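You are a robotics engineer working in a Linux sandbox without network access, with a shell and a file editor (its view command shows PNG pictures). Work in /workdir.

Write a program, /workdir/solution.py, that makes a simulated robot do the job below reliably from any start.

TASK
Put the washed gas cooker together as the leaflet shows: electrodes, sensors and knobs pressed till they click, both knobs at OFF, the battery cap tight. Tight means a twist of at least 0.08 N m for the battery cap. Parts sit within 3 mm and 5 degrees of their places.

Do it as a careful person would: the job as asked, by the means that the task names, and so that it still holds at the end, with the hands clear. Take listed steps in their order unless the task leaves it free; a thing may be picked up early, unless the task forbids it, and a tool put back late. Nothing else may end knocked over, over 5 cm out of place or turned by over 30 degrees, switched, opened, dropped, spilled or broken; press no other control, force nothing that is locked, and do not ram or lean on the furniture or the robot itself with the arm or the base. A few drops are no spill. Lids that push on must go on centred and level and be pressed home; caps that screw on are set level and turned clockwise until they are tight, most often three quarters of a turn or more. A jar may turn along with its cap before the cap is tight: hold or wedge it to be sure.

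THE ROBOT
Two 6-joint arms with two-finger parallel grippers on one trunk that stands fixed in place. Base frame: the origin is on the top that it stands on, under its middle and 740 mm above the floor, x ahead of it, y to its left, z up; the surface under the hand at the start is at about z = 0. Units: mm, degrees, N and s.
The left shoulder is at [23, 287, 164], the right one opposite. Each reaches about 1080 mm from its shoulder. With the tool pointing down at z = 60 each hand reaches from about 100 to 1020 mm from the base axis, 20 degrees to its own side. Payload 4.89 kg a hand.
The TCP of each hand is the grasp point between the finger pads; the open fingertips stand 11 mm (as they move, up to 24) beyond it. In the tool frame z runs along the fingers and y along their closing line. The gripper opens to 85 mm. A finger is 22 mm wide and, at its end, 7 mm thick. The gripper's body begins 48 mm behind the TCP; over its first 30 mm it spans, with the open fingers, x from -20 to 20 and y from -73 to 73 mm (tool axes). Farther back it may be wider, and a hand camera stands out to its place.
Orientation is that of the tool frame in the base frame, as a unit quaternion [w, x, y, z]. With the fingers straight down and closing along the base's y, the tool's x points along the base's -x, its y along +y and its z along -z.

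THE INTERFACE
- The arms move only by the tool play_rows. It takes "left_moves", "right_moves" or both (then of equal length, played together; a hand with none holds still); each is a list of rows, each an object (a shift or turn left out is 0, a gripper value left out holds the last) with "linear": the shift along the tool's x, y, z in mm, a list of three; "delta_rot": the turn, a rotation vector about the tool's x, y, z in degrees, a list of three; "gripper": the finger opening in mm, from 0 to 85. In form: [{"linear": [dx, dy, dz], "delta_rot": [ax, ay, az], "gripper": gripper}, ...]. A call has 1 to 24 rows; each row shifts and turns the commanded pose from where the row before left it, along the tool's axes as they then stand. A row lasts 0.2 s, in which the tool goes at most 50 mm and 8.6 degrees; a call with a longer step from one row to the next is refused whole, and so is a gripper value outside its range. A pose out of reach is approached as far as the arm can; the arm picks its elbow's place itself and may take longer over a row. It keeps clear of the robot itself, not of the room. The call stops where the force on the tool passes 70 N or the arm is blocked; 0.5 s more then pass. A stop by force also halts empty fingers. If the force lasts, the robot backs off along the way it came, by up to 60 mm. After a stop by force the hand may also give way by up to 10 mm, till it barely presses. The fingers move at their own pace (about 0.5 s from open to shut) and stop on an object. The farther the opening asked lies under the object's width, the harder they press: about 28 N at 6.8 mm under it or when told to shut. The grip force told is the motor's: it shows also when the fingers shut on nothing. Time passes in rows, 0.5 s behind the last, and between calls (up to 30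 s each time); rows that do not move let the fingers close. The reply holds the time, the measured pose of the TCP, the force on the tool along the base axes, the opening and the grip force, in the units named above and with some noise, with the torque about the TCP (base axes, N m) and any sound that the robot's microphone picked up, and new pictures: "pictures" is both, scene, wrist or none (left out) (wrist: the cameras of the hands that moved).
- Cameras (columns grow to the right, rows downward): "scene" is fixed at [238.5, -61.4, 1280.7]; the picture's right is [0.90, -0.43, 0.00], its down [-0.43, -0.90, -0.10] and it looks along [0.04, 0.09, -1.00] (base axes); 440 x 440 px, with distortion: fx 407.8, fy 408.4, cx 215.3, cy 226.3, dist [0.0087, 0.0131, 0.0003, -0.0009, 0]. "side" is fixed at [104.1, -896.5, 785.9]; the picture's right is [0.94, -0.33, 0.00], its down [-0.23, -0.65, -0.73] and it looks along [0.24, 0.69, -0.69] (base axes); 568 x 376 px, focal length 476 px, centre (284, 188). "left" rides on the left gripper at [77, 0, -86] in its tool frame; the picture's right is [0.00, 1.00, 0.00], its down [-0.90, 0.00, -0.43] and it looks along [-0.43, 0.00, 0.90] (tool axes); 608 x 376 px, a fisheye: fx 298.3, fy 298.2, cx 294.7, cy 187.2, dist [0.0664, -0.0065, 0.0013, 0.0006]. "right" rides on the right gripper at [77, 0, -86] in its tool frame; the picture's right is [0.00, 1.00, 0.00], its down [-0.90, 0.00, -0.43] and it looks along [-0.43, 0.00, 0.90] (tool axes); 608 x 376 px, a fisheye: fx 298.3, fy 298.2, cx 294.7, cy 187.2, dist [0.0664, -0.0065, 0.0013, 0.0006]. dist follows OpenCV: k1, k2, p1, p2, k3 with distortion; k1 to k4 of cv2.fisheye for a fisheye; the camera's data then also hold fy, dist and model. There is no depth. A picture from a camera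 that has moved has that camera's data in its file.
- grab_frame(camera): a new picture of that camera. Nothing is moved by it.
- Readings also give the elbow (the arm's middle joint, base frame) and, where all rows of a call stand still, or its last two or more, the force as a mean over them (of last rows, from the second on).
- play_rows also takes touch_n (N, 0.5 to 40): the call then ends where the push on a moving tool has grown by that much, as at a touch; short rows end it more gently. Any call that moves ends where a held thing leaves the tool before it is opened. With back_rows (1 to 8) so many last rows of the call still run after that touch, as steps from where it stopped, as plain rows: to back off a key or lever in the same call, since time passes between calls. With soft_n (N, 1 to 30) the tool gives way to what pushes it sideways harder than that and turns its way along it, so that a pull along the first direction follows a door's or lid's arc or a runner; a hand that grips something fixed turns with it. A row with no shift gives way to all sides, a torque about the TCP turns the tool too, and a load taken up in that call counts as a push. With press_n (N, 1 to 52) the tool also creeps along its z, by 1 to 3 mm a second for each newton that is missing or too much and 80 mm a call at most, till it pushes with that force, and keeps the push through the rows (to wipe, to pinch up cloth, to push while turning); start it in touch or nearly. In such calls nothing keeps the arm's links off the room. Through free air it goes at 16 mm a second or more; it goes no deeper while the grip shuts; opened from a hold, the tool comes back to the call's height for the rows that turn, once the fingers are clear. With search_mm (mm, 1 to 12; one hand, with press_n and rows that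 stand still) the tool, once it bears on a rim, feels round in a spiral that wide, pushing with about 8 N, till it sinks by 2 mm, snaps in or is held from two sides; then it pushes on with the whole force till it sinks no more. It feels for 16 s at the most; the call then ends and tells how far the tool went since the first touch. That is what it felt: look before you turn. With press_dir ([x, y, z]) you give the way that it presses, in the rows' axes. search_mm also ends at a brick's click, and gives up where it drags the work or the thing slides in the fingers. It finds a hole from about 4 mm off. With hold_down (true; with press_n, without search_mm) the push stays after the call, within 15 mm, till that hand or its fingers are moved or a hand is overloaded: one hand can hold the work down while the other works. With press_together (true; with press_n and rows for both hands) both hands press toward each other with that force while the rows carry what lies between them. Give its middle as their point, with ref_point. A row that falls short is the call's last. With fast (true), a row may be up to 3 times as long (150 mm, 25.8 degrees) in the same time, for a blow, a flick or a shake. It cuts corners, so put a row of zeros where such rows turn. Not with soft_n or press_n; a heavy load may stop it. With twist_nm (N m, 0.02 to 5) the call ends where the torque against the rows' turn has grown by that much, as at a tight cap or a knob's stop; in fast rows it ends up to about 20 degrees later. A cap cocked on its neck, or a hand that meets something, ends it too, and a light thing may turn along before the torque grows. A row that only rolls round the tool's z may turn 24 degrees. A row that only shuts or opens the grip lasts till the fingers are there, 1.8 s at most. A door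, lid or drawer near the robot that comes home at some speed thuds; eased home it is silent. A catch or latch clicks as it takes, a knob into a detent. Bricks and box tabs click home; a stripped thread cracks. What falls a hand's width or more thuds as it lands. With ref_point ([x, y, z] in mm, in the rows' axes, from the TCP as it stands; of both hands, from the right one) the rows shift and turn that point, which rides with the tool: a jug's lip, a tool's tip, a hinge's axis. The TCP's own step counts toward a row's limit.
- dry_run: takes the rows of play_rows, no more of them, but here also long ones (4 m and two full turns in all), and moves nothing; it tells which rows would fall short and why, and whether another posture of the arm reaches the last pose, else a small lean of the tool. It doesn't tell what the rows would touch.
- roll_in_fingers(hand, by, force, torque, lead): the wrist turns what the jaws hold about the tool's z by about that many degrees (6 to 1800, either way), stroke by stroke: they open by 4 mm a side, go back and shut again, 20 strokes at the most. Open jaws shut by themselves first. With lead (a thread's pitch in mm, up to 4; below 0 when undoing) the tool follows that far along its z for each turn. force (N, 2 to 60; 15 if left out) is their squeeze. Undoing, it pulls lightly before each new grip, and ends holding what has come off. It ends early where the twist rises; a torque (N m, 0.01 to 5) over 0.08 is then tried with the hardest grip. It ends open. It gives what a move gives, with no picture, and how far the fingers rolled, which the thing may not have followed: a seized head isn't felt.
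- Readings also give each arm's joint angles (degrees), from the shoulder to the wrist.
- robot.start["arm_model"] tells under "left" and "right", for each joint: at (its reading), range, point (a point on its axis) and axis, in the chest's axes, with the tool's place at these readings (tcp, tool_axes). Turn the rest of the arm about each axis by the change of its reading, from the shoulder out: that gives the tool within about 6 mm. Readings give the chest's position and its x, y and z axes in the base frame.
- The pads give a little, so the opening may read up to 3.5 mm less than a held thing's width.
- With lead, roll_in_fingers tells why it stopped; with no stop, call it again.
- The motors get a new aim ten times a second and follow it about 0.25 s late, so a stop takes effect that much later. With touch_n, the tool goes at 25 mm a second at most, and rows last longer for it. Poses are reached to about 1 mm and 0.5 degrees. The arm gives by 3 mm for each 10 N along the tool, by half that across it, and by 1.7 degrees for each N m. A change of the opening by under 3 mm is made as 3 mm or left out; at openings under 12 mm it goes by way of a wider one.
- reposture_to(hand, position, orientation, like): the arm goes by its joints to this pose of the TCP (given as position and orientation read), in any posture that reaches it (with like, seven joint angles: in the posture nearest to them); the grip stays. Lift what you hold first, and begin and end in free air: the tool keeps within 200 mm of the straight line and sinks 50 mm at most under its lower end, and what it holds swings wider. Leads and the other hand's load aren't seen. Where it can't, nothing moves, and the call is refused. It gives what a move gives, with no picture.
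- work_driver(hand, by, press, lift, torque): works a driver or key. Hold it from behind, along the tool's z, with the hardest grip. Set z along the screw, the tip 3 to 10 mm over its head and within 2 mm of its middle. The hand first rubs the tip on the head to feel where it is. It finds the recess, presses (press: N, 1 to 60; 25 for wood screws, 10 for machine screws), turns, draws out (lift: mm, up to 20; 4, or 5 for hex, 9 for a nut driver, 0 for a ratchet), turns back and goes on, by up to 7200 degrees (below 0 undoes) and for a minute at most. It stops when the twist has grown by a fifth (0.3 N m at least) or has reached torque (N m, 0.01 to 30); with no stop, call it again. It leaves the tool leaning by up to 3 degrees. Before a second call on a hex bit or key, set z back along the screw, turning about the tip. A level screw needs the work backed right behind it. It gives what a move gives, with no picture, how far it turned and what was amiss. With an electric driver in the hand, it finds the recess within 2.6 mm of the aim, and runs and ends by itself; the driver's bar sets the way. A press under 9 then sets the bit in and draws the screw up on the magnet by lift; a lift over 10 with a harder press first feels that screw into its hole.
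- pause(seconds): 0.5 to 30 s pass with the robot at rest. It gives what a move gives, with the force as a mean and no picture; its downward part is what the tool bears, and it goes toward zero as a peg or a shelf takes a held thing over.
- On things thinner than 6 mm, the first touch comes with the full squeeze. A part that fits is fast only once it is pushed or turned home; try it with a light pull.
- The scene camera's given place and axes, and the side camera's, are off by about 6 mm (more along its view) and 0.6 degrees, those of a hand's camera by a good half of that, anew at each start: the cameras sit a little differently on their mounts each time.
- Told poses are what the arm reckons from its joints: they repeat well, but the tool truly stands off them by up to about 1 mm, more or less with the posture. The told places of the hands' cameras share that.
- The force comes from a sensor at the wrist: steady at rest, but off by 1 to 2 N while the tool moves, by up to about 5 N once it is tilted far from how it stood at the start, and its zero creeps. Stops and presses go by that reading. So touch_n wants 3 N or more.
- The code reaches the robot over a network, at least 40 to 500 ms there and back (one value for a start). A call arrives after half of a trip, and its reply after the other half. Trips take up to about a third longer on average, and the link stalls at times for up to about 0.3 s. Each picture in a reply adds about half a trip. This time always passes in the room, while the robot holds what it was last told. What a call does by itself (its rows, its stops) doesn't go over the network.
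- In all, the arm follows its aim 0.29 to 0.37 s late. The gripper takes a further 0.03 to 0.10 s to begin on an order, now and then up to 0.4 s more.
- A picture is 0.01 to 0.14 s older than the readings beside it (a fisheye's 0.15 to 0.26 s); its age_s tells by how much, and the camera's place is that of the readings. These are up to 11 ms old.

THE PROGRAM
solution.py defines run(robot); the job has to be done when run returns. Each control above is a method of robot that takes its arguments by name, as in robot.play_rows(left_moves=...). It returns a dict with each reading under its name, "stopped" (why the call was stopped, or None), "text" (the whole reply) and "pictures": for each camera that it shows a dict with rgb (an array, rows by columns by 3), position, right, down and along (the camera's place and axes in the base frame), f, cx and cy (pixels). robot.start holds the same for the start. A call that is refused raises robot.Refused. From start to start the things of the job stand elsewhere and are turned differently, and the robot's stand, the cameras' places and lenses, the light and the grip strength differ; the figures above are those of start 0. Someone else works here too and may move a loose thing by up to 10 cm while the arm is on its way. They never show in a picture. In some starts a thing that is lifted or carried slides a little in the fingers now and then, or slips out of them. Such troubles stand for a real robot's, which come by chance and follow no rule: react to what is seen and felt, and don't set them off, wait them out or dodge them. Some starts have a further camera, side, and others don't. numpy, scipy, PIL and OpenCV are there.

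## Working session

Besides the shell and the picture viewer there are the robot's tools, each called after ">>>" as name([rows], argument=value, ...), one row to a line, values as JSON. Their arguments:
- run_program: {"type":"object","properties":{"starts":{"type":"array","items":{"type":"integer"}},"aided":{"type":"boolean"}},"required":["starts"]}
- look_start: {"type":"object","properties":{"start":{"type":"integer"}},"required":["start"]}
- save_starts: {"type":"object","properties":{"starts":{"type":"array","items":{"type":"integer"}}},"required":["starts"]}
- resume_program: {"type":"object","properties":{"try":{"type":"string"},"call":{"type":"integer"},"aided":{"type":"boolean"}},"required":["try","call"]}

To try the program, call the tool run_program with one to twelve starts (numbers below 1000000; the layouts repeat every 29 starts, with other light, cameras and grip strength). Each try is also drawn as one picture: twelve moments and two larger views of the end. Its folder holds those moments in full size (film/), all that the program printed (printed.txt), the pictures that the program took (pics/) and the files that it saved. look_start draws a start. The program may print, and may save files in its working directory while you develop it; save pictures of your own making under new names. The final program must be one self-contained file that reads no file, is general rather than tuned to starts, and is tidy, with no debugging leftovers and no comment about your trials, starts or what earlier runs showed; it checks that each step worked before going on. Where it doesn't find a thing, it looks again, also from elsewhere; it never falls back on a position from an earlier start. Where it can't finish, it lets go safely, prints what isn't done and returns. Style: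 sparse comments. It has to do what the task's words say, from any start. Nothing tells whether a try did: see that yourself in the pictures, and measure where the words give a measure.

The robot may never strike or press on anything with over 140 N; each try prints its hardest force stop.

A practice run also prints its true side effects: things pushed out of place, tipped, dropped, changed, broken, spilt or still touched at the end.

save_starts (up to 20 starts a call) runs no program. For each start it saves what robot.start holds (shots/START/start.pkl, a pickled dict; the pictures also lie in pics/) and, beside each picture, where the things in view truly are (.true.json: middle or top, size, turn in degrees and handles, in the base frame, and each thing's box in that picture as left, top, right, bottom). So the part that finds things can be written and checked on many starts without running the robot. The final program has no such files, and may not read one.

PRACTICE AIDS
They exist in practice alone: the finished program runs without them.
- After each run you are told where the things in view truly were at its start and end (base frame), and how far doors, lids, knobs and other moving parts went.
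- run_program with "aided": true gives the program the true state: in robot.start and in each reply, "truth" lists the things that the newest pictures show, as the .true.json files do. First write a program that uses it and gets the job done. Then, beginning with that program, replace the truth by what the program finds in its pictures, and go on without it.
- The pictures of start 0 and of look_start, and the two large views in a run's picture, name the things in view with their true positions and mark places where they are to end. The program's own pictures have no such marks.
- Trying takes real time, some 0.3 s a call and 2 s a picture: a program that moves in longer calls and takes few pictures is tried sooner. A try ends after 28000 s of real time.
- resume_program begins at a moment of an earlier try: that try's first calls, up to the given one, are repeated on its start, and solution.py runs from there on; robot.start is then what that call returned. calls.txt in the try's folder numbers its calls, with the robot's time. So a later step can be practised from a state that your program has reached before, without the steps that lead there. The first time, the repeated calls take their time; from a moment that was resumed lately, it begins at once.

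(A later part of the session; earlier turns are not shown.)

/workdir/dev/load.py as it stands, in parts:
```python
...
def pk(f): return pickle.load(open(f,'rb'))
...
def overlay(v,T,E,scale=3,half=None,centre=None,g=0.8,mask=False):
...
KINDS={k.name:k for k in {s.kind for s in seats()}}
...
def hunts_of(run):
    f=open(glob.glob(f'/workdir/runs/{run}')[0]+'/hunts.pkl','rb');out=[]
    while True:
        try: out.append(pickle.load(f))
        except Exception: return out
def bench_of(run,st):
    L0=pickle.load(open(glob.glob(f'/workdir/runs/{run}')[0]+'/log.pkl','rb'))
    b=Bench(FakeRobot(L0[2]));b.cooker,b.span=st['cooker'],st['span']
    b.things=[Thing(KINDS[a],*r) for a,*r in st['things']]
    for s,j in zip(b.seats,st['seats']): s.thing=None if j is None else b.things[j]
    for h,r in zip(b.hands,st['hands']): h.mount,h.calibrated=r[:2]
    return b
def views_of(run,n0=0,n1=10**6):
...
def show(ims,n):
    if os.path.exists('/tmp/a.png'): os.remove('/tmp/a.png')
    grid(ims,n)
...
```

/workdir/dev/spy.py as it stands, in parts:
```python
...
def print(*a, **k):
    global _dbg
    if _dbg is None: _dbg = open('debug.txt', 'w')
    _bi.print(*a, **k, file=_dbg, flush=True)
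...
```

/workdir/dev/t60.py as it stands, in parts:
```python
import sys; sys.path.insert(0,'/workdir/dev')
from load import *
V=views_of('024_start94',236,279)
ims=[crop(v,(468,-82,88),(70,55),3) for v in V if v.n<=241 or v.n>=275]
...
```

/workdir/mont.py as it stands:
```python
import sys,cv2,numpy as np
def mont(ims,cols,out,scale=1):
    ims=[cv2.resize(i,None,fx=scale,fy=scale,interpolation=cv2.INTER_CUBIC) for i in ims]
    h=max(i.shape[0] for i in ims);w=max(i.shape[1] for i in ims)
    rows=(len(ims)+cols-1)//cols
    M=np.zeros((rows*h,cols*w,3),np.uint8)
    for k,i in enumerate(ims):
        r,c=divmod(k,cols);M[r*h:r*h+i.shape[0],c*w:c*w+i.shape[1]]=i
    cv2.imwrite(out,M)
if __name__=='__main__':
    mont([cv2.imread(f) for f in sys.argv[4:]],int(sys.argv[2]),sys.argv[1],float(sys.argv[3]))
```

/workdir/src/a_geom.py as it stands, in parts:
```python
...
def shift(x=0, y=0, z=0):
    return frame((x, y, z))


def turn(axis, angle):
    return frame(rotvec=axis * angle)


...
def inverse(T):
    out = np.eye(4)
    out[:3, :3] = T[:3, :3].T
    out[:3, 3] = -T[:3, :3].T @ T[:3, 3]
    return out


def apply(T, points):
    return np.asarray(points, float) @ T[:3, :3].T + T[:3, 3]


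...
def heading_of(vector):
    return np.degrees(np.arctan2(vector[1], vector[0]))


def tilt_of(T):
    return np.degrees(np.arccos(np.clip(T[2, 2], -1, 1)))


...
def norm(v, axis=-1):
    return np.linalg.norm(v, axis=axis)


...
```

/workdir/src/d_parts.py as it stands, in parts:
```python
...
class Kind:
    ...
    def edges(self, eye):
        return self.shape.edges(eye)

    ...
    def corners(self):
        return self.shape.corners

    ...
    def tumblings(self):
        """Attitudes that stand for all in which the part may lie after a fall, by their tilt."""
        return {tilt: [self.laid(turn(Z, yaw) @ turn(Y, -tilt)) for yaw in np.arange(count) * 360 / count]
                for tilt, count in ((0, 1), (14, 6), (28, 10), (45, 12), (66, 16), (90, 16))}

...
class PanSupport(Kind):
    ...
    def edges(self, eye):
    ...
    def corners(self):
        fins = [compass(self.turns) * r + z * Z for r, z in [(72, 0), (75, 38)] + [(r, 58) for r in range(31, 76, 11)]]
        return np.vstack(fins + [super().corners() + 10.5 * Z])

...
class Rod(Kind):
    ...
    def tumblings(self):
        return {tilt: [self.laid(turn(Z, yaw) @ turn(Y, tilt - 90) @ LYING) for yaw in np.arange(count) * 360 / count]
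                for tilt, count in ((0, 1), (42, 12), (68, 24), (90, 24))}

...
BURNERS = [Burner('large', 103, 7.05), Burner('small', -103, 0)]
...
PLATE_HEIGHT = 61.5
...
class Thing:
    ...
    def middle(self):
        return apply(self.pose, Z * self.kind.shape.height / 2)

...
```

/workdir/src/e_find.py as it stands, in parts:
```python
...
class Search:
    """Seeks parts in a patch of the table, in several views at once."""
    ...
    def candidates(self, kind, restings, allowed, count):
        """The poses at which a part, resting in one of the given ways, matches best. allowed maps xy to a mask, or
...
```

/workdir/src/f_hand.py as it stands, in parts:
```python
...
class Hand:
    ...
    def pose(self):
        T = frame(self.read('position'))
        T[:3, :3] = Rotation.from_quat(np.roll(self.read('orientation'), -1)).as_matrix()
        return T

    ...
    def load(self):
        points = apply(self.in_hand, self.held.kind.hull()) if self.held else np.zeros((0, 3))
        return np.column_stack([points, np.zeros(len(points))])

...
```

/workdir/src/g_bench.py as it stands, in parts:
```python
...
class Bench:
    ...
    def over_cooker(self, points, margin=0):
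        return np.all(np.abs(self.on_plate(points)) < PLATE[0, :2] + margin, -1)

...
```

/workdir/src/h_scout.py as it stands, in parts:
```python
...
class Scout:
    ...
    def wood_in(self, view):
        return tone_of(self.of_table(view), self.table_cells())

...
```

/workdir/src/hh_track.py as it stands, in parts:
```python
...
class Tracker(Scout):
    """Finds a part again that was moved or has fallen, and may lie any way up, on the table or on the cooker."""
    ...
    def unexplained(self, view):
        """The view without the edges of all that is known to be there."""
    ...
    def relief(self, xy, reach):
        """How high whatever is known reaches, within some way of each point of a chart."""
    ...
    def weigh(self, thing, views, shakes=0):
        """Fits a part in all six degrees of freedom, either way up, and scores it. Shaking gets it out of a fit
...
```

```bash
cd /workdir && cat src/c_view.py
```

```text
# ---------------------------------------------------------------- pictures

def sample(image, uv):
    flat = np.asarray(uv, np.float32).reshape(-1, 1, 2) if np.ndim(uv) != 3 else uv.astype(np.float32)
    return cv2.remap(image, flat, None, cv2.INTER_LINEAR).reshape(np.shape(uv)[:-1] + image.shape[2:])


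def hue_of(rgb):
    """Redness and yellowness as log ratios: shadows hardly change them."""
    logs = np.log(rgb + 10)
    return logs[..., :2] - logs[..., 1:]


class View:
    """A picture with its camera. The mount is a small correction of the camera's told pose."""
    wood = None

    def __init__(self, picture, tool=None):
        self.rgb = picture['rgb'].astype(np.float32)
        self.told = np.eye(4)
        self.told[:3] = np.column_stack([picture[k] for k in ('right', 'down', 'along', 'position')])
        self.focal = np.array([picture['f'], picture.get('fy', picture['f'])])
        self.centre = np.array([picture['cx'], picture['cy']])
        self.fisheye = picture.get('model') == 'fisheye'
        self.dist = np.array(picture.get('dist', np.zeros(5)), float)
        self.tool = tool
        self.free = np.zeros(self.rgb.shape[:2], np.uint8)
        self.free[4:-4, 4:-4] = 1
        self.remount(np.zeros(6))

    def remount(self, mount):
        self.pose = self.told @ frame(mount[:3], mount[3:])
        self.eye = self.pose[:3, 3]

    def project(self, points):
        x, y, z = np.moveaxis((points - self.eye) @ self.pose[:3, :3], -1, 0)
        k, r = self.dist, np.hypot(x, y) + 1e-9
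        angle = np.minimum(np.arctan2(r, z), 1.4 if self.fisheye else 1.1)
        if self.fisheye:
            s = angle * np.polyval([*k[::-1], 1], angle ** 2) / r
            a, b = x * s, y * s
        else:
            a, b, r2 = x * np.tan(angle) / r, y * np.tan(angle) / r, np.tan(angle) ** 2
            s = np.polyval([k[4], k[1], k[0], 1], r2)
            a, b = (a * s + 2 * k[2] * a * b + k[3] * (r2 + 2 * a * a),
                    b * s + 2 * k[3] * a * b + k[2] * (r2 + 2 * b * b))
        return np.stack([a, b], -1) * self.focal + self.centre

    def shows(self, points):
        return sample(self.free * np.float32(1), self.project(points)) > 0.99

    def hide_robot(self, arms):
        balls, (_, _, _, radius, top) = np.vstack([arms, MAST]), MAST_FOOT
        self.hide(np.vstack([circle(radius, z, count=24)[:, :3] for z in (0, top)]))
        for ball, uv in zip(balls, self.project(balls[:, :3])):
            v = ball[:3] - self.eye
            if v @ self.pose[:3, 2] > 0 and norm(v) > 1.3 * ball[3]:
                a = np.cross(v, self.pose[:3, 1] + 1e-3)
                rim = compass(np.arange(0, 360, 30))[:, :2] @ [a / norm(a), np.cross(v, a) / norm(v) / norm(a)]
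                self.hide(ball[:3] + rim * ball[3] * 1.08)

    def hide(self, points):
        cv2.fillConvexPoly(self.free, cv2.convexHull(self.project(points).round().astype(np.int32)), 0)

    def without(self, *pieces):
        view = copy.copy(self)
        view.free = self.free.copy()
        for points in pieces:
            view.hide(points)
        return view

    def hide_fingers(self, width):
        tip, half = fingertip(width), width / 2
        for s in (-1, 1):
            pad = [(x, y, z) for x in (-12, 12) for y in (half - 1, half + 8.5) for z in (tip + 1, tip - 38)]
            back = [(x, y, z) for x in (-8, 8) for y in (half + 6, half + 16) for z in (tip - 5, tip - 38)]
            links = [(x, y, z) for x in (-21, 21) for y, z in (
                (half - 1, tip - 37), (half + 36, tip - 37), (78, -62), (60, -90), (2, -90), (2, -55))]
            for corners in (pad, back, links):
                self.hide(apply(self.tool, np.array(corners) * [1, s, 1]))


# ---------------------------------------------------------------- fitting shapes to the edges in pictures

def circle(radius, z, centre=(0, 0), count=None):
    """Edge points with their tangents, as rows of six."""
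    out = compass(np.linspace(0, 360, count or int(np.clip(radius * 3, 20, 96)), endpoint=False))
    return np.hstack([out * radius + [*centre, z], np.cross(Z, out)])


def segment(a, b, pitch=3.0):
    a, b = np.array(a, float), np.array(b, float)
    n = int(max(2, norm(b - a) / pitch))
    return np.hstack([a + np.outer((np.arange(n) + 0.5) / n, b - a), np.tile((b - a) / norm(b - a), (n, 1))])


def moved(T, edges):
    return np.hstack([apply(T, edges[:, :3]), edges[:, 3:] @ T[:3, :3].T])


class Shape:
    """A solid of revolution about z, given by its profile of (radius, z), counter-clockwise."""

    def __init__(self, *profile):
        self.profile = p = np.array(profile, float)
        self.radius, self.height = p.max(0)
        self.bore = p[:, 0].min()
        grid = np.stack(np.meshgrid(np.arange(0, self.radius + 1, 0.25), np.arange(-1, self.height + 1, 0.25)), -1)
        outline = np.vstack([p, p[::-1] * [-1, 1]] if self.bore == 0 else [p]).astype(np.float32)
        self.solid = np.array([[cv2.pointPolygonTest(outline, tuple(q), True) > 0.15 for q in row] for row in grid])
        before, after = p - np.roll(p, 1, 0), np.roll(p, -1, 0) - p
        convex = (before[:, 0] * after[:, 1] > before[:, 1] * after[:, 0]) & (p[:, 0] > 0)
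        self.circles = np.vstack([circle(r, z) for r, z in p[convex]])
        self.corners = np.vstack([circle(r, z, count=4 * int(r / 6 + 2))[:, :3] for r, z in p[convex]])
        self.surface = np.vstack([circle(*spot[:2], count=8 + int(spot[0]))[:, :3] for a, b in zip(p, p + after)
                                  for spot in np.linspace(a, b, int(norm(b - a) / 6 + 1), endpoint=False)])
        self.walls = [(r, z, dr / dz, dz) for (r, z), (dr, dz) in zip(p, after) if dz > 4 and abs(dr) < dz / 8 and r]

    def posts(self, foot):
        steps = [(r, z) for r, z in self.profile if np.all(self.profile >= [r, z], 1).sum() == 1]
        return [(*foot[:2], self.bore * (self.bore > 30), r, foot[2] + z) for r, z in steps]

    def covers(self, points):
        column = np.minimum(np.hypot(points[..., 0], points[..., 1]) * 4 + 0.5, self.solid.shape[1] - 1)
        row = np.clip(points[..., 2] * 4 + 4.5, 0, self.solid.shape[0] - 1)
        return self.solid[row.astype(int), column.astype(int)]

    def in_sight(self, points, eye):
        rays = (eye - points) / norm(eye - points)[:, None]
        steps = np.arange(1, min(2 * self.radius + self.height, self.height / (abs(rays[:, 2]).min() + 0.01)), 1.2)
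        return ~self.covers(points[:, None] + steps[:, None] * rays[:, None]).any(1)

    def edges(self, eye):
        """The rims and flanks that an eye sees."""
        edges, away = [self.circles], np.hypot(*eye[:2])
        for r, z, taper, height in self.walls:
            if away > r + 0.15 * abs(eye[2]):
                half = np.degrees(np.arccos(np.clip((r + taper * (eye[2] - z)) / away, -1, 1)))
                for out in compass(heading_of(eye) + np.array([half, -half])):
                    edges.append(segment(*(out * (r + taper * h) + Z * (z + h) for h in (0.7, height - 0.7)), 1.2))
        edges = np.vstack(edges)
        return edges[self.in_sight(edges[:, :3], eye)]


def seek_edges(view, points, tangents, span):
    """Looks across each expected edge; gives pixel, normal, offset of the edge found, and a weight."""
    uv = view.project(points)
    along = view.project(points + 0.5 * tangents) - uv
    along /= norm(along)[:, None] + 1e-9
    normal = along[:, ::-1] * [1, -1]
    steps = np.arange(-span - 1.5, span + 1.6, 0.5)
    lines = uv[:, None] + steps[:, None] * normal[:, None]
    profile = sum(sample(view.rgb, lines + t * along[:, None]) for t in (-1, 0, 1)) / 3
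    change = profile[:, 4:] - profile[:, :-4]
    level = profile.mean((1, 2))[:, None] + 40
    slope = np.sqrt((change ** 2).mean(-1) + 3 * change.var(-1)) / level
    steps = steps[2:-2]
    peak = (slope[:, 1:-1] >= slope[:, 2:]) & (slope[:, 1:-1] >= slope[:, :-2])
    merit = peak * slope[:, 1:-1] ** 0.7 * np.exp(-0.8 * (steps[1:-1] / span) ** 2)
    i, rows = merit.argmax(1) + 1, np.arange(len(uv))
    a, b, c = slope[rows, i - 1], slope[rows, i], slope[rows, i + 1]
    offset = steps[i] + 0.25 * np.clip((c - a) / (2 * b - a - c + 1e-6), -1, 1)
    seen = sample(view.free * np.float32(1), uv) > 0.99
    seen &= sample(view.free * np.float32(1), uv + offset[:, None] * normal) > 0.99
    return uv, normal, offset, seen * (merit.max(1) > 0) * b ** 2 / (b ** 2 + 0.06 ** 2), seen


def fit(views, edges, pose_of, start, loose, spans=(5, 3, 2, 1.5, 1.5), prepare=None):
    """Fits parameters so that edges(eye), placed at pose_of(x), meet the edges in the pictures.

    Gives the parameters, the share of the visible edges that were met, and the share that was visible."""
    start, loose = np.array(start, float), np.array(loose, float)
    x = start.copy()

    def pixels(x, shapes):
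        if prepare:
            prepare(x)
        return np.vstack([v.project(apply(pose_of(x), s[:, :3])) for v, s in zip(views, shapes)])

    for span in spans:
        T = pose_of(x)
        shapes = [edges(apply(inverse(T), v.eye)) for v in views]
        found = [seek_edges(v, apply(T, s[:, :3]), s[:, 3:] @ T[:3, :3].T, span) for v, s in zip(views, shapes)]
        uv, normal, offset, weight, seen = (np.concatenate(f) for f in zip(*found))
        J = np.stack([((pixels(x + d, shapes) - uv) * normal).sum(1) / 0.05 for d in np.eye(len(x)) * 0.05], 1)
        step, prior = np.zeros(len(x)), (0.7 / loose) ** 2
        for scale in (1, 0.5, 0.3, 0.3):
            w = weight / (1 + ((offset - J @ step) / (scale * span)) ** 2) ** 2
            step = np.linalg.solve(J.T * w @ J + np.diag(prior), J.T * w @ offset + prior * (start - x))
        x = x + step
        pixels(x, shapes)
    met = weight * (np.abs(offset - J @ step) < 1)
    return x, met.sum() / max(seen.sum(), 1), seen.mean()


def agreement(view, edges, T):
    """The share of the visible edges that a picture bears out, and the share that is visible."""
    rows = moved(T, edges(apply(inverse(T), view.eye)))
    _, _, offset, weight, seen = seek_edges(view, rows[:, :3], rows[:, 3:], 1.5)
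    return weight[np.abs(offset) < 1].sum() / max(seen.sum(), 1), seen.mean()


def refine(views, edges, T, loose, spans=(5, 3, 2, 1.5, 1.5)):
    """Fits a pose; loose tells how far it may be off along and about its own axes."""
    x, met, seen = fit(views, edges, lambda x: T @ frame(x[:3], x[3:]), np.zeros(6), np.maximum(loose, 1e-3), spans)
    return T @ frame(x[:3], x[3:]), met, seen
```

```bash
cd /workdir && cat > dev/t61.py <<'E'
import sys; sys.path.insert(0,'/workdir/dev')
from load import *
import load
run='024_start94'
H=hunts_of(run)
h=[h for h in H if h[0]==241][0]
b=bench_of(run,h[5]);tr=Tracker(b);k=KINDS[h[2]]
V=views_of(run,236,241)[-4:]
for v in V: v.wood=tr.wood_in(v)
U=[tr.unexplained(v) for v in V]
best=[]
c=np.array([460,-73,86.])
out=heading_of(c-apply(b.cooker,BURNERS[1].centre))
for tilt in (45,55,65):
  for dy in (-15,0,15):
    T=shift(*c)@turn(Z,out+dy)@turn(Y,tilt)@shift(z=-7)
    t=tr.weigh(Thing(k,T),U,6)
    print(tilt,dy,t.middle.round(1),round(tilt_of(t.pose)),round(heading_of(t.pose[:3,2])),round(t.score,2),t.why)
    best.append(t)
t=max(best,key=lambda t:t.score)
pickle.dump(t.pose,open('/tmp/true94.pk','wb'))
show([overlay(u,t.pose,k.edges(apply(inverse(t.pose),u.eye)),4,(70,55),mask=True) for u in U],2)
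print(apply(t.pose,k.corners())[:,2].min())
E
python3 dev/t61.py 2>&1 | cut -c1-400
```

```text
45 -15 [460.1 -73.9  88.7] 68 129 0.53 [  0.69   2.03   0.76  -4.66 -10.54   0.     0.  ]
45 0 [456.3 -69.2  91.1] 112 -51 0.47 [ 0.59  2.    0.86 -4.72 -1.55  0.    0.  ]
45 15 [461.4 -76.3  89.1] 54 130 0.39 [  0.47   1.92   0.55  -2.95 -13.19   0.     0.  ]
55 -15 [461.5 -75.9  88.2] 55 129 0.38 [  0.47   1.94   0.56  -3.43 -13.16   0.     0.  ]
55 0 [461.3 -76.4  89.1] 55 129 0.37 [  0.46   1.96   0.54  -2.67 -13.15   0.     0.  ]
55 15 [461.4 -76.3  89.2] 54 131 0.37 [  0.45   1.9    0.56  -2.99 -13.08   0.     0.  ]
65 -15 [460.1 -73.9  88.7] 68 129 0.52 [  0.67   2.01   0.76  -4.69 -10.09   0.     0.  ]
65 0 [460.1 -73.9  88.7] 68 129 0.51 [  0.68   2.01   0.76  -4.77 -10.08   0.     0.  ]
65 15 [460.1 -73.9  88.7] 68 129 0.51 [  0.66   2.05   0.76  -4.71 -10.08   0.     0.  ]
68.16699043342193
```

View /tmp/a.png

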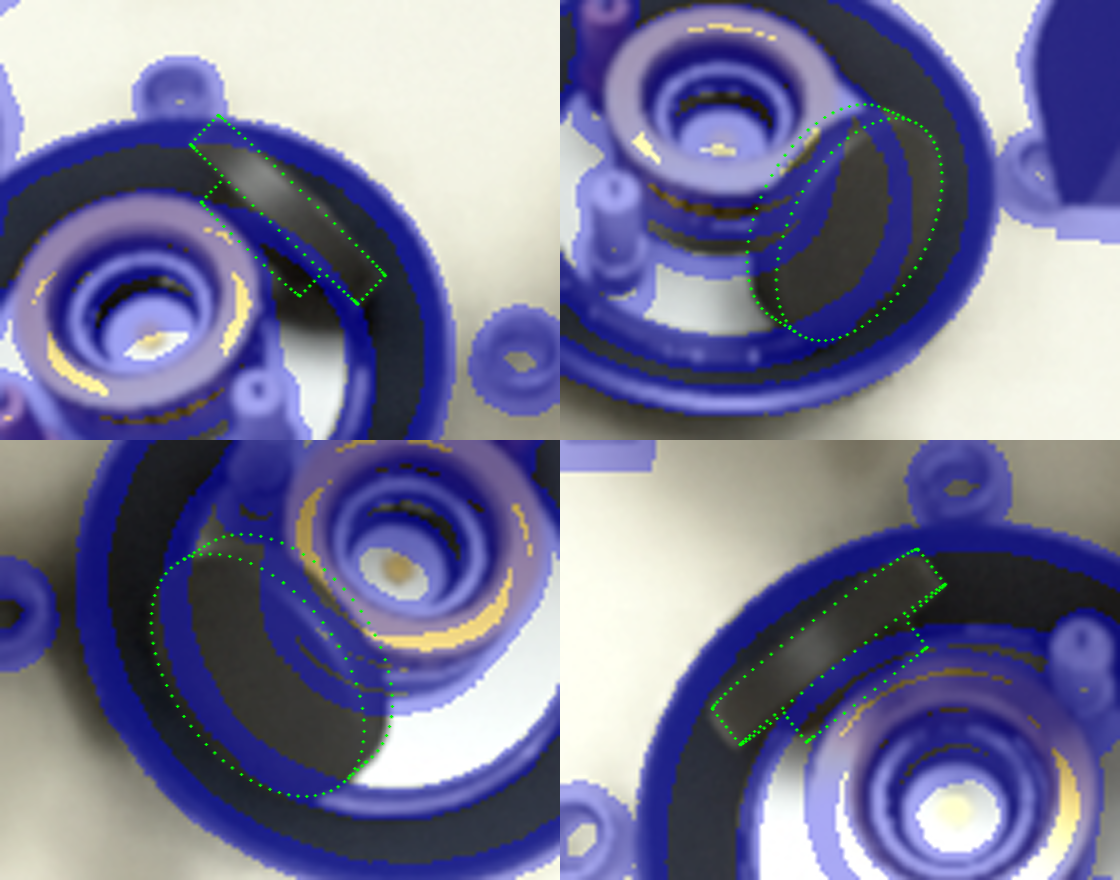

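```bash
cd /workdir && cat > dev/t62.py <<'E'
import sys; sys.path.insert(0,'/workdir/dev')
from load import *
import load,time
run='024_start94'
H=hunts_of(run)
Tt=pk('/tmp/true94.pk')
for n in (241,278):
  h=[h for h in H if h[0]==n][0]
  b=bench_of(run,h[5]);tr=Tracker(b);k=KINDS[h[2]]
  V=views_of(run,n-5,n)[-4:]
  for v in V: v.wood=tr.wood_in(v)
  U=[tr.unexplained(v) for v in V]
  spot=h[3][:2];reach=130;size=22;floor=PLATE_HEIGHT;rises=(0,6,14,22,32,40)
  mid=Thing(k,Tt).middle
  for name,W in (('masked',U),('whole',V)):
    t0=time.time()
    search=Search(W, spot - reach - size - 10, spot + reach + size + 10, floor + np.arange(2, 170, 4))
    def allowed(xy, props):
        there=b.over_cooker(xy)
        propped = tr.relief(xy, size + 3) >= floor + np.reshape(props, (-1, 1, 1))
        return (np.abs(xy - spot).max(-1) < reach) & there & propped
    for tilt,att in k.tumblings().items():
        if tilt<40: continue
        restings = [shift(z=floor + rise) @ T for rise in rises for T in att]
        props = [max(rise - 3, 3 * (0 < tilt < 90)) for rise in rises for _ in att]
        P=search.candidates(k,restings,lambda xy: allowed(xy,props),25)
        r=[(i,Thing(k,T).middle.round(),round(heading_of(T[:3,2]))) for i,T in enumerate(P) if norm(Thing(k,T).middle[:2]-mid[:2])<15]
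        print(n,name,tilt,r)
    print(time.time()-t0)
E
python3 dev/t62.py 2>&1 | cut -c1-400; cat dev/t35.py | head -30; python3 dev/t35.py 2>&1 | tail -30
```

```text
241 masked 45 [(18, array([457., -88.,  77.]), 60)]
241 masked 66 [(18, array([453., -78.,  82.]), 0)]
241 masked 90 []
1.4437663555145264
241 whole 45 [(1, array([459., -70.,  83.]), 120)]
241 whole 66 [(2, array([459., -72.,  88.]), 135)]
241 whole 90 [(10, array([455., -66.,  84.]), -45)]
1.3003270626068115
278 masked 45 [(21, array([475., -74.,  77.]), -150)]
278 masked 66 [(22, array([465., -74.,  96.]), 135)]
278 masked 90 []
1.3384864330291748
278 whole 45 [(1, array([457., -70.,  83.]), 120)]
278 whole 66 [(1, array([459., -74.,  88.]), 135)]
278 whole 90 [(13, array([459., -72.,  84.]), 135)]
1.2340924739837646
import sys,re,glob
for d in sorted(glob.glob('/workdir/runs/'+sys.argv[1]),key=lambda s:(int(s.split('start')[1]),s)):
    out=[];carries=0
    for l in open(d+'/debug.txt'):
        if l.startswith('=='): name=' '.join(l.split('#')[0].split()[2:-1]);first=True
        if l.startswith('  lifted'): carries+=1
        if 'left the tool' in l: out.append('DROP:'+name+('(lift)' if "'touch_n': 10" in l else '')+l.split('row')[2].split()[0])
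        if l.startswith('  in hand') and 'slid' in l and 'spill' not in name and first:
            first=False
            v=re.findall(r'\[([^\]]*)\]',l);m=[float(a.split()[0]) for a in l.split(']')[1:3]]
            if m[1]>m[0]+.1 and float(v[1].split()[2])<-1.5: out.append(f'slid:{name}{v[1].split()[2]}')
    print(d.split('/')[-1],carries,'; '.join(out))
Traceback (most recent call last):
  File "/workdir/dev/t35.py", line 2, in <module>
    for d in sorted(glob.glob('/workdir/runs/'+sys.argv[1]),key=lambda s:(int(s.split('start')[1]),s)):
                                               ~~~~~~~~^^^
IndexError: list index out of range
```

```bash
cd /workdir && python3 dev/t35.py '02[34]*'; ls dev; cat dev/hscore.py 2>/dev/null | head -40; ls -t /tmp/*.pk | head
```

```text
023_start58 25 DROP:flame sensor(lift)10; slid:spark electrode-3.2; DROP:spark electrode11
023_start59 24 DROP:large burner cap5
023_start61 23 DROP:small burner cap3
023_start62 20 slid:knob bezel-4.9; slid:gas knob-4.9
023_start63 23 slid:knob bezel-5.1
023_start64 24 slid:flame sensor-4.5; slid:spark electrode-4.8; slid:large burner cap-5.4; DROP:pan support(lift)11; slid:gas knob-1.9
023_start65 3 
023_start66 27 DROP:large flame ring(lift)8; DROP:small flame ring6
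023_start67 29 slid:flame sensor-7.; slid:flame sensor-5.3; slid:spark electrode-2.9; DROP:small spill ring8; slid:large burner head-6.; DROP:small burner head4; DROP:pan support4; slid:battery-3.4; DROP:battery cap3
023_start68 25 slid:flame sensor-5.1
023_start71 25 slid:spark electrode-4.2
023_start73 1 
024_start93 23 
024_start94 15 slid:spark electrode-6.; DROP:small burner cap19
024_start96 26 slid:spark electrode-2.6; slid:spark electrode-3.6; slid:small burner cap-4.; DROP:gas knob3
024_start97 25 
024_start98 26 
024_start99 23 slid:spark electrode-2.6
024_start101 23 
024_start102 22 slid:spark electrode-4.6; DROP:small spill ring2
024_start103 26 slid:spark electrode-3.1; DROP:small burner head(lift)8
024_start106 25 
024_start109 27 DROP:flame sensor11; DROP:large flame ring6; DROP:pan support8; slid:gas knob-1.9
024_start115 24 DROP:small spill ring6; DROP:small burner cap(lift)6; slid:battery-6.1
base0.py
body.pkl
brief.sh
calls.py
e1.py
e2.py
e3.py
e4.py
e5.py
e6.py
e7.py
ed.py
exp_common.py
geo.py
heval.py
hpic.py
hset.py
hshow.py
inhand.py
known0.py
load.py
m_body.py
m_parts.py
m_parts2.py
mkdata.py
mkhunts.py
mounts0.pkl
pics.py
selfhits.pkl
show.sh
spy.py
story.py
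sv.py
t1.py
t10.py
t11.py
t12.py
t13.py
t14.py
t15.py
t16.py
t17.py
t18.py
t19.py
t2.py
t20.py
t21.py
t22.py
t23.py
t24.py
t25.py
t26.py
t27.py
t28.py
t29.py
t3.py
t30.py
t31.py
t32.py
t33.py
t34.py
t35.py
t36.py
t37.py
t38.py
t39.py
t4.py
t40.py
t41.py
t5.py
t50.py
t51.py
t52.py
t53.py
t54.py
t55.py
t56.py
t57.py
t58.py
t6.py
t60.py
t61.py
t62.py
t7.py
t8.py
t9.py
t_fk.py
/tmp/true94.pk
/tmp/foot.pk
/tmp/r5.pk
/tmp/r4.pk
/tmp/r3.pk
/tmp/r2.pk
/tmp/r1.pk
/tmp/stems.pk
```

```bash
cd /workdir && cat dev/hshow.py dev/hset.py dev/mkhunts.py; python3 - <<'E'
import pickle
R=pickle.load(open('/tmp/r5.pk','rb'));print(len(R),sum(r[2] for r in R));print(R[0][0])
E
```

```text
import sys; sys.path.insert(0,'/workdir/dev')
from load import *
np.set_printoptions(suppress=True,linewidth=200)
R=pk('/tmp/'+sys.argv[1]+'.pk');good=[];bad=[];lim=float(sys.argv[2]) if len(sys.argv)>2 else .3
def f(c): return f'{c[1].round()} t{tilt_of(c[0]):.0f} {c[2]:.2f} {c[3]}' if c else '-'
for (nm,k,T,inside),F,dt in R:
    def right(c): return any(norm(c[1]+c[0][:3,2]*26*(k=='pan support')-p)<9+(k=='pan support')*8 and (t is None or min(abs(tilt_of(c[0])-t),abs(180-tilt_of(c[0])-t))<20) for p,t in T)
    def near(c): return any(norm(c[1]-p)<25+25*(k=='pan support') for p,t in T)
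    g=next((c for c in F if right(c)),None);b=next((c for c in F if not near(c)),None);gs=g[2] if g else 0;bs=b[2] if b else 0
    if inside: good.append(gs)
    bad.append(bs)
    if inside and (gs<.42 or not right(F[0])): print('MISS',nm[4:],k,[(p,t) for p,t in T][0],f(g),'| top',f(F[0]) if F and F[0] is not g else '')
    if bs>lim: print('FP  ',nm[4:],k,f(b),round(gs,2))
print('true',np.percentile(good,[0,5,10,25,50]).round(2),len(good),'false',np.percentile(bad,[50,75,90,95,100]).round(2),len(bad),'cpu',np.mean([r[2] for r in R]).round(1))
import sys; sys.path.insert(0,'/workdir/dev')
from load import *
# the hunts for trying the finder: name, true middle, true tilt
HAND={(3,'flame sensor'):[(75,(275,-101,6)),(101,(427,-333,4))],(3,'spark electrode'):[(146,(202,45,4))],(3,'gas knob'):[(531,(147,-93,12)),(557,(250,193,12))],
(5,'spark electrode'):[(145,(144,87,4))],(5,'gas knob'):[(432,(287,96,18)),(466,(231,-108,18))],(7,'flame sensor'):[(0,(86,-47,4))],(8,'gas knob'):[(0,(162,-31,12))],
(9,'spark electrode'):[(0,(171,822,4))],(10,'flame sensor'):[(0,(411,-488,4))],(11,'flame sensor'):[(0,(82,107,4))],(11,'spark electrode'):[(149,(498,306,72)),(206,(305,235,5))],
(12,'flame sensor'):[(0,(287,32,4))],(12,'spark electrode'):[(297,(262,193,4))],(13,'spark electrode'):[(0,(161,232,4))],(15,'flame sensor'):[(0,(220,-112,4))],(15,'spark electrode'):[(0,(539,-175,66))],
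(16,'flame sensor'):[(87,(144,-119,4))],(16,'spark electrode'):[(141,(500,166,66)),(166,(315,288,5))]}
H20={(6,102):(476,2,69),(12,117):(481,-99,72),(13,189):(109,-186,7),(13,207):(486,84,69),(13,268):(493,88,73),(16,152):(467,281,7)}
out=[];cnt={}
for f in sorted(glob.glob('/workdir/hunts/*_e.pk'),key=lambda f:(f.split('_')[0],int(f.split('_')[1][5:]),int(f.split('_')[2]))):
    h=pk(f);s=int(h['run'].split('start')[1])
    if len(h['views'])<2: continue
    T=[(np.array(t['centre']),t['tilt']) for t in h['truth']]
    if not T: T=[(np.array(H20[s,h['n']] if h['run'][:3]=='020' else [p for n,p in HAND[s,h['kind']] if n<=h['n']][-1],float),None)]
    p,t=min(T,key=lambda x:norm(x[0][:2]-h['spot'][:2]));inside=np.abs(p-h['spot'])[:2].max()<125
    key=(h['run'],h['kind'],tuple((p/8).round()),inside,tuple((h['spot'][:2]/(50 if inside else 150)).round()))
    if key in cnt: continue
    cnt[key]=1;out.append((os.path.basename(f)[:-5],h['kind'],T,inside))
pickle.dump(out,open('/workdir/hunts/set.pkl','wb'));print(len(out),sum(o[3] for o in out))
import sys; sys.path.insert(0,'/workdir/dev')
from load import *
# one file per hunt: views, state and the true place of the lost part
for d in sorted(glob.glob('/workdir/runs/'+sys.argv[1])):
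    run=d.split('/')[-1]
    if not os.path.exists(d+'/hunts.pkl'): continue
    H=hunts_of(run)
    if not H: continue
    L=readlog(run);st=states_of(run)[0][3];M={s:h[0] for s,h in zip(('left','right'),st['hands'])}
    V=[v for v in logviews(L,M) if v.n>0]
    for n,what,kn,spot,count,state in H:
        vs=[v for v in V if v.n<=n][-count:] if count else []
        last=[t for l in L[(vs[0].n if vs else n):n+1] for t in l[2].get('truth',[]) if kind_of(t['name']) is KINDS[kn]]
        known=[Thing(KINDS[a],p).middle for a,p,*_ in state['things'] if a==kn]
        tg={tuple(t['centre']):t for t in last if all(norm(np.array(t['centre'])-k)>12 for k in known)}
        D=[{**v.__dict__,'rgb':v.rgb.astype(np.uint8)} for v in vs]
        pickle.dump(dict(run=run,n=n,what=what,kind=kn,spot=spot,state=state,views=D,truth=list(tg.values()),start=L[0][2] if False else None),open(f'/workdir/hunts/{run}_{n}_{what[0]}.pk','wb'))
    del L,V
221 2484.5542322929996
('018_start3_47', 'flame sensor', [(array([192., -25.,   5.]), 90)], np.True_)
```

```bash
cd /workdir && cat src/i_plan.py src/g_bench.py src/f_hand.py
```

```text
# ---------------------------------------------------------------- choosing a grip

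@dataclass
class Plan:
    """A hand takes a thing from the pose start to the pose end: to its seat if direct, else to a spot on the table."""
    thing: Thing
    hand: Hand
    hold: Hold
    start: np.ndarray
    end: np.ndarray
    cost: float
    direct: bool = True

    def adopt(self):
        """A round thing is planned for in turned poses; this hands the turn over to the hold."""
        twist = inverse(self.thing.pose) @ self.start
        self.hold, self.start, self.end = self.hold.turned(twist), self.thing.pose, self.end @ inverse(twist)
        return self


class Planner:
    MARGIN = 0.8

    def __init__(self, bench):
        self.bench = bench
        self.margin = self.MARGIN

    def options(self, kind, holds):
        """Each hold for each hand, with a long or a short approach, and its cost; the cheapest first."""
        options = [(hold.cost + cost + 4 * (not hand.other.parked), replace(hold, back=back), hand) for hold in holds
                   for back, cost in ((kind.look_back, 0), (22, 12)) for hand in self.bench.ready_hands]
        return sorted(options, key=lambda option: option[0])

    def ease(self, hand, thing, hold, poses):
        """A cost for gripping the thing at each pose, with the ways there and back: infinite without room."""
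        costs, ways = np.full(len(poses), np.inf), {}
        for i, T in enumerate(np.array(poses) @ hold.pose):
            stops = T, T @ shift(z=-18), T @ shift(z=-hold.back), shift(z=50) @ T
            way = list(itertools.takewhile(lambda q: q is not None, map(hand.arm.joints, stops)))
            if len(way) == 4 and np.ptp(way, axis=0).max() < 60:
                ways[i] = way
        if ways:
            Q, room = np.array(list(ways.values())), self.bench.room(hand, thing, other_parked=True)
            balls = np.vstack([hand_balls(hold.width), hand_balls(hold.opening)[4:]])
            dip = 50 * (thing.kind.clicks and tilt_of(poses[0]) < 20)  # the forearm sinks when a leaning hand presses
            clear = arm_clearance(hand.arm, Q.reshape(-1, 6), balls, room, True, dip).reshape(-1, 4).min(1)
            roll = np.abs(Q[:, 0, 5])
            strain = roll / 70 + np.maximum(roll - 155, 0) / 2 + np.abs(Q[:, 0, 1]) / 30
            costs[list(ways)] = np.where(clear > self.margin, 40 / np.clip(clear, 1, 14) + 8 * np.maximum(1 - clear, 0)
                                         + strain, np.inf)
        return costs

    def direct(self, thing, goal, starts=None, start_costs=0):
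        """The easiest way to take a thing, where it is or from one of the starts, to its goal. May be None."""
        kind, best = thing.kind, None
        starts = thing.turned() if starts is None else starts
        ends = np.array([goal @ turn(Z, a) for a in kind.turns])
        for cost, hold, hand in self.options(kind, kind.holds(Thing(kind, starts[0]))):
            if best and cost + 6 > best.cost:
                break
            picks = self.ease(hand, thing, hold, starts) + start_costs
            if cost + picks.min() + 3 >= (best.cost if best else np.inf):
                continue
            places = self.ease(hand, thing, hold.carrying, shift(z=kind.drop) @ ends)
            keyed = kind is KNOB and len(starts) == len(ends)
            i, j = [np.argmin(picks + places)] * 2 if keyed else (np.argmin(picks), np.argmin(places))
            cost += picks[i] + places[j]
            if cost < (best.cost if best else np.inf):
                best = Plan(thing, hand, hold, starts[i], ends[j], cost)
        return best

    def free_spots(self, thing, near):
        """Places on the table with room round them (x, y, z, cost), the best first."""
        bench = self.bench
        grid = np.array(list(itertools.product(range(130, 700, 20), range(-520, 521, 20), [0])), float)
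        grid[:, 1] += bench.cooker[1, 3]
        room = bench.room(bench.hands[0], thing, floor=-np.inf)
        room.balls = np.vstack([MAST] + [hand.arm.column + [0, 0, 0, 90] for hand in bench.hands])
        probes = np.column_stack([grid, np.full(len(grid), max(thing.kind.shape.radius, 17) + 20)])
        room_left = room.clearance(probes[:, None]) + 20
        costs, spots = norm(grid - near) / 60 + np.maximum(45 - room_left, 0) / 2, []
        for i in np.argsort(costs):
            if len(spots) < 18 and room_left[i] > 12 and all(norm(grid[i] - spot[:3]) > 70 for spot in spots):
                spots.append(np.r_[grid[i], costs[i]])
        return np.reshape(spots, (-1, 4))

    def landings(self, plan, spots, tilt=0):
        """The poses in which the plan's hand can set its thing down on the spots, and their costs."""
        kind = plan.thing.kind
        rests = [LYING] if plan.thing.lying else [shift()]
        if tilt:
            fingers = plan.hold.pose[:3, 2]
            rests = [turn(Y, tilt) @ turn(Z, a - heading_of(fingers)) for a in (0, 180)]
        poses = np.array([upright(*spot[:3], yaw) @ kind.laid(rest)
                          for spot in spots for rest in rests for yaw in range(0, 360, 30)]).reshape(-1, 4, 4)
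        costs = self.ease(plan.hand, plan.thing, plan.hold.carrying, shift(z=2.5 + kind.drop) @ poses)
        costs += np.repeat(spots[:, 3], 12 * len(rests))
        return poses[costs < np.inf], costs[costs < np.inf]

    def somewhere(self, plan):
        """A pose on the table for a thing that the hand has to get rid of."""
        spots = self.free_spots(plan.thing, plan.hand.pose[:3, 3])
        for tilt in (0, 30, 60, 90, 180):
            poses, costs = self.landings(plan, spots, tilt)
            if len(poses):
                return poses[costs.argmin()]
        return plan.start

    def picks(self, thing, goal, holds, count):
        """The easiest ways to grip a thing."""
        picks, starts = [], thing.turned()
        for cost, hold, hand in self.options(thing.kind, holds):
            if len(picks) >= count and cost + 3 > picks[count - 1].cost:
                break
            costs = self.ease(hand, thing, hold, starts) + cost
            if costs.min() < np.inf:
                picks.append(Plan(thing, hand, hold, starts[costs.argmin()], goal, costs.min(), direct=False))
                picks.sort(key=lambda plan: plan.cost)
        return picks[:count]

    def by_way_of_table(self, thing, goal):
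        """A way to move a thing to a spot on the table from which it can be taken to its goal. May be None."""
        spots = self.free_spots(thing, (thing.middle + goal[:3, 3]) / 2)
        picks = self.picks(thing, goal, thing.kind.shifting_holds(thing), 5)
        if thing.lying and not picks:
            picks = self.picks(thing, goal, thing.kind.shifting_holds(thing, self.bench.rng), 5)
        for plan, some in itertools.product(picks, (spots[:6], spots[6:])):
            poses, costs = self.landings(plan, some)
            onward = len(poses) and self.direct(thing, goal, poses, costs)
            if onward:
                return replace(plan, end=onward.start, cost=plan.cost + onward.cost)
        return None

    def clearing(self, thing):
        """A way to take away a loose neighbour that leaves no room for the fingers. May be None."""
        def distance(other):
            return min(norm(thing.middle[:2] - post[:2]) - post[3] for post in other.kind.posts(other.pose))

        for other in sorted(self.bench.loose, key=distance):
            racked = isinstance(other.kind, Rod) and not other.lying and other.pose[2, 3] > 2
            if distance(other) < thing.kind.shape.radius + 50 and other is not thing and other.kind is not RACK and not racked:
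                spots = self.free_spots(other, other.middle)
                spots = spots[norm(spots[:, :2] - thing.middle[:2]) > other.kind.shape.radius + 110]
                for plan in self.picks(other, None, other.kind.shifting_holds(other), 4):
                    poses, costs = self.landings(plan, spots, 180 * other.overturned)
                    if len(poses):
                        return replace(plan, end=poses[costs.argmin()])
        return None

    def turning_over(self, thing):
        """A way to stand an overturned thing on its edge, leaning so that it falls right way up. May be None."""
        if thing.lying or tilt_of(thing.pose) < 25:
            return None
        spots = self.free_spots(thing, thing.middle)[:8]
        picks = self.picks(thing, None, thing.kind.shifting_holds(thing), 40)
        for tilt, plan in itertools.product((50, 62, 72, 90, 180), picks):
            poses, costs = self.landings(plan, spots, tilt)
            if len(poses) and (tilt < 180 or thing.pose[2, 3] > thing.kind.shape.height + 5):
                return replace(plan, end=poses[costs.argmin()])
        return None


# ---------------------------------------------------------------- the table and getting about on it

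class Bench:
    """What is known of the table, and the arms that move over it."""

    def __init__(self, robot):
        readings = dict(robot.start)
        self.robot = robot
        self.hands = left, right = [Hand(robot, side, readings) for side in ('left', 'right')]
        left.other, right.other = right, left
        self.cooker = None
        self.things = []
        self.seats = seats()
        self.span = [-565, 628]
        self.rng = np.random.default_rng(0)

    @property
    def loose(self):
        return [t for t in self.things if not t.seated and all(t is not hand.held for hand in self.hands)]

    @property
    def ready_hands(self):
        return [hand for hand in self.hands if hand.calibrated]

    def missing(self):
        kinds = [RACK] + [seat.kind for seat in self.seats]
        for thing in self.things:
            kinds.remove(thing.kind)
        return kinds

    def add(self, thing):
        """The hands keep to the stretch of the table that the parts take up; beyond it are wall and clutter."""
        self.things.append(thing)
        y, reach = thing.middle[1] - self.cooker[1, 3], thing.kind.shape.radius + 12
        self.span = [min(self.span[0], y - reach), max(self.span[1], y + reach)]

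    def move_cooker(self, C):
        for thing in self.things:
            if self.over_cooker(thing.middle):
                thing.pose = C @ inverse(self.cooker) @ thing.pose
        self.cooker = C

    def uncovered(self, view, hand, C):
        """The view without what the hand holds and what is fitted to the cooker, if that stands at C."""
        parts = [(seat.kind, C @ seat.pose) for seat in self.seats if seat.thing]
        parts += [(hand.held.kind, view.tool @ hand.in_hand)] if hand.held else []
        return view.without(*[apply(T, piece) for kind, T in parts for piece in kind.pieces()])

    def on_plate(self, points):
        """The x and y of points in the cooker's frame."""
        C = self.cooker.astype(np.float32)
        return (points[..., :2] - C[:2, 3]) @ C[:2, :2]

    def over_cooker(self, points, margin=0):
        return np.all(np.abs(self.on_plate(points)) < PLATE[0, :2] + margin, -1)

    def posts(self, without=None):
        return np.array([post for shape, p in FITTINGS for post in shape.posts(apply(self.cooker, p))]
                        + [post for t in self.things if t is not without for post in t.kind.posts(t.pose)] + [MAST_FOOT])

    def body(self):
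        return block(self.cooker, self.cooker[2, 3], (X, PLATE[0]), (Y, PLATE[0]), (-X, PLATE[2]), (-Y, PLATE[2]))

    def room(self, hand, without=None, other_parked=False, floor=0):
        x, y = self.cooker[:2, 3]
        blocks = [self.body(),
                  block(shift(x + 158, y), 290, ((-0.88, 0, 0.47), 0 * X), (Y, 235 * Y), (-Y, -235 * Y)),
                  block(shift(x + 385), 2000, (-X, 0 * X)),
                  block(shift(y=max(y + self.span[1], 525)), 2000, (-Y, 0 * Y)),
                  block(shift(y=y + self.span[0]), 140, (Y, 0 * Y), (-X, 200 * X))]
        other = hand.other.balls(PARKED if other_parked else None)
        return Room(self.posts(without), blocks, np.vstack([other + [0, 0, 0, 22], MAST]), floor)

    def reachable(self, hand, poses):
        """The poses that the hand can take with room to spare, open or as it is, and their joint angles."""
        pairs = [(T, q) for T, q in zip(poses, map(hand.arm.joints, poses)) if q is not None]
        if not pairs:
            return []
        balls = np.vstack([hand_balls(85), hand_balls(hand.width)[4:], hand.load])
        room = self.room(hand, hand.held, other_parked=True)
        clear = arm_clearance(hand.arm, np.array([q for _, q in pairs]), balls, room)
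        return list(itertools.compress(pairs, clear > 20))

    def travel(self, hand, goal, grip=None, look=False):
        """Goes to a pose by a way that keeps well above the table."""
        q, room = hand.arm.joints(goal), self.room(hand, hand.held, floor=40)
        balls = np.vstack([hand_balls(max(hand.width, grip or 0)), hand.load])
        stations = None if q is None else plan_path(
            hand.arm, hand.joints, q, lambda Q: arm_clearance(hand.arm, Q, balls, room), self.rng)
        if stations is None:
            if q is not None and hand.pose[2, 3] < 200:
                hand.straight(hand.aim @ shift(z=-15), 5, touch_n=6)
            raise Trouble(f'the {hand.side} arm finds no way')
        reply = hand.follow(stations, goal, grip=grip, **(dict(rest=2, pictures='wrist') if look else {}))
        if norm(hand.force) > 12:
            hand.straight(hand.wake, 8)
        elif not reply['stopped'] and 6 < gap(goal, hand.pose)[0] < 15:
            reply = hand.straight(goal, rest=2)
        if gap(goal, hand.pose)[0] > 8:
            raise Trouble(f'the {hand.side} arm was stopped on its way')
        return hand.view(reply) if look else None

    def park(self, hand):
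        if not hand.parked:
            self.travel(hand, hand.arm.tool(PARKED))


# ---------------------------------------------------------------- driving a hand

PARKED = np.array([-22., -22, 55, 33, 90, 0])


class Hand:
    """One arm with its gripper and camera. Rows are relative to the commanded pose, aim; wake is where the hand
    was just before its last stop."""

    def __init__(self, robot, side, readings):
        self.robot, self.side, self.readings = robot, side, readings
        self.arm = Arm(robot.start['arm_model'][side], np.array(robot.start['chest position']))
        self.aim = self.wake = self.first_pose = self.pose
        self.lever = -apply(inverse(View(robot.start['pictures'][side]).told), self.pose[:3, 3])
        self.mount, self.calibrated = np.zeros(6), False
        self.held = self.in_hand = self.other = None
        self.clicked = self.declined = False

    def read(self, name):
        return self.readings[f'{self.side}_{name}']

    @property
    def pose(self):
        T = frame(self.read('position'))
        T[:3, :3] = Rotation.from_quat(np.roll(self.read('orientation'), -1)).as_matrix()
        return T

    @property
    def joints(self):
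        return np.delete(self.read('joint angles'), 2)

    @property
    def parked(self):
        return np.abs(self.joints - PARKED).max() < 3

    @property
    def width(self):
        return self.read('width')

    @property
    def force(self):
        return np.array(self.read('contact_force'))

    @property
    def load(self):
        points = apply(self.in_hand, self.held.kind.hull()) if self.held else np.zeros((0, 3))
        return np.column_stack([points, np.zeros(len(points))])

    @property
    def lost(self):
        """Whether the fingers have shut further than the held thing would let them."""
        return self.width < 0.55 * min(self.held.kind.thickness, 30)

    def check_grip(self):
        if self.lost:
            raise Trouble('it slipped out of the fingers')

    def carry(self, thing, in_hand=None):
        self.held, self.in_hand = thing, in_hand

    def balls(self, q=None):
        groups = self.arm.balls(self.joints if q is None else q, hand_balls(self.width))
        balls = np.vstack([g[0] for g in groups] + [self.arm.column])
        return balls[balls[:, 3] > 8]

    def note(self, reply):
        self.clicked |= any(sound in reply.get('heard', '') for sound in ('snap', 'click'))
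        self.readings.update({k: v for k, v in reply.items() if k.startswith(('left_', 'right_'))})
        return reply

    def play(self, poses=(), rest=0, grip=None, **options):
        """Plays rows through the poses, then rests for some rows. It ends early at a stop."""
        poses, self.declined = list(poses), False
        poses += [poses[-1] if poses else self.aim] * rest
        for i in range(0, len(poses), 24):
            stations = [self.aim] + poses[i:i + 24]
            steps = [inverse(A) @ B for A, B in zip(stations, stations[1:])]
            rows = [{'linear': D[:3, 3].round(4).tolist(), 'delta_rot': rotvec_of(D).round(4).tolist()} for D in steps]
            if grip is not None:
                rows[0]['gripper'] = float(np.clip(grip, 0, 85))
            given = {k: v for k, v in options.items() if k != 'pictures' or i + 24 >= len(poses)}
            reply = self.note(self.robot.play_rows(**{f'{self.side}_moves': rows}, **given))
            far, turned = gap(stations[-1], self.pose)
            if reply['stopped'] or far > 6 or turned > 4:
                self.aim = self.pose
                nearest = np.argmin([sum(gap(T, self.aim)) for T in stations])
                self.wake, ahead = stations[max(nearest - 2, 0)], self.arm.joints(stations[nearest:nearest + 2][-1])
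                self.declined = any('out of reach' in key for key in reply)
                if self.declined and ahead is not None:
                    self.arm.barred = np.vstack([self.arm.barred, ahead])
                break
            self.aim = self.wake = stations[-1]
        return reply

    def settle(self):
        """In free air the commanded pose is where the hand is, but for a little scatter."""
        far, turned = gap(self.aim, self.pose)
        self.aim = between(self.aim, self.pose, 0.3 if far < 1.3 else 0.9, 0.2 if turned < 0.8 else 0.9)

    def grip(self, width):
        return self.play(rest=1, grip=width)

    def press(self, force, **options):
        """Presses straight down."""
        reply = self.play(rest=8, press_n=force, press_dir=(-self.aim[2, :3]).tolist(), **options)
        self.aim = self.pose
        return reply

    def roll(self, **options):
        reply = self.note(self.robot.roll_in_fingers(hand=self.side, force=15, **options))
        self.aim = self.pose
        return reply

    def straight(self, goal, step=20, **options):
        reply = self.play(line(self.aim, goal, step), **options)
        if not reply['stopped'] and gap(goal, self.pose)[0] < 6:
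            self.settle()
        return reply

    def exactly(self, goal, within=0.6, step=20):
        """Goes straight to a pose in free air, and once more if the hand came to rest beside it."""
        self.straight(goal, step, rest=1)
        for _ in range(3):
            far, turned = norm((self.pose - goal)[:2, 3]), gap(goal, self.pose)[1]
            if far < within and turned < 0.8:
                break
            self.play([shift(z=2.5) @ goal, goal], rest=1)
            self.settle()

    def follow(self, stations, goal, **options):
        """Goes along a joint-space path that ends at the pose goal, easing in and out."""
        dense = [self.arm.tool(q) for q in joint_path(stations, 0.4)[1:-1]] + [goal]
        gaps = np.array([gap(A, B) for A, B in zip([self.aim] + dense, dense)])
        used = np.cumsum(np.max(gaps / [44, 7.6], 1))
        marks = np.r_[0.4, np.linspace(1.1, used[-1] - 1.1, int(max(used[-1] - 2.2, 0) + 2)), used[-1] - 0.4]
        marks = np.sort(marks[(marks > 0) & (marks < used[-1])])
        poses = [self.aim]
        for T in [dense[i] for i in np.searchsorted(used, marks)] + [goal]:
            poses += line(poses[-1], T, 49, 8.4)
        reply = self.play(poses[1:], **options)
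        far, turned = gap(goal, self.pose)
        if far < 6 and turned < 4:
            self.settle()
        return reply

    def view(self, reply=None):
        if not reply or self.side not in reply['pictures']:
            reply = self.play(rest=2, pictures='wrist')
        view = View(reply['pictures'][self.side], self.pose)
        view.told[:3, 3] = view.tool[:3, 3] + view.told[:3, :3] @ self.lever  # so that camera and fingers agree
        view.remount(self.mount)
        view.hide_fingers(self.width)
        near, far, _ = self.arm.balls(self.joints, hand_balls(self.width))
        view.hide_robot(np.vstack([near[0], far[0, :6], self.arm.column, self.other.balls()]))
        return view
```

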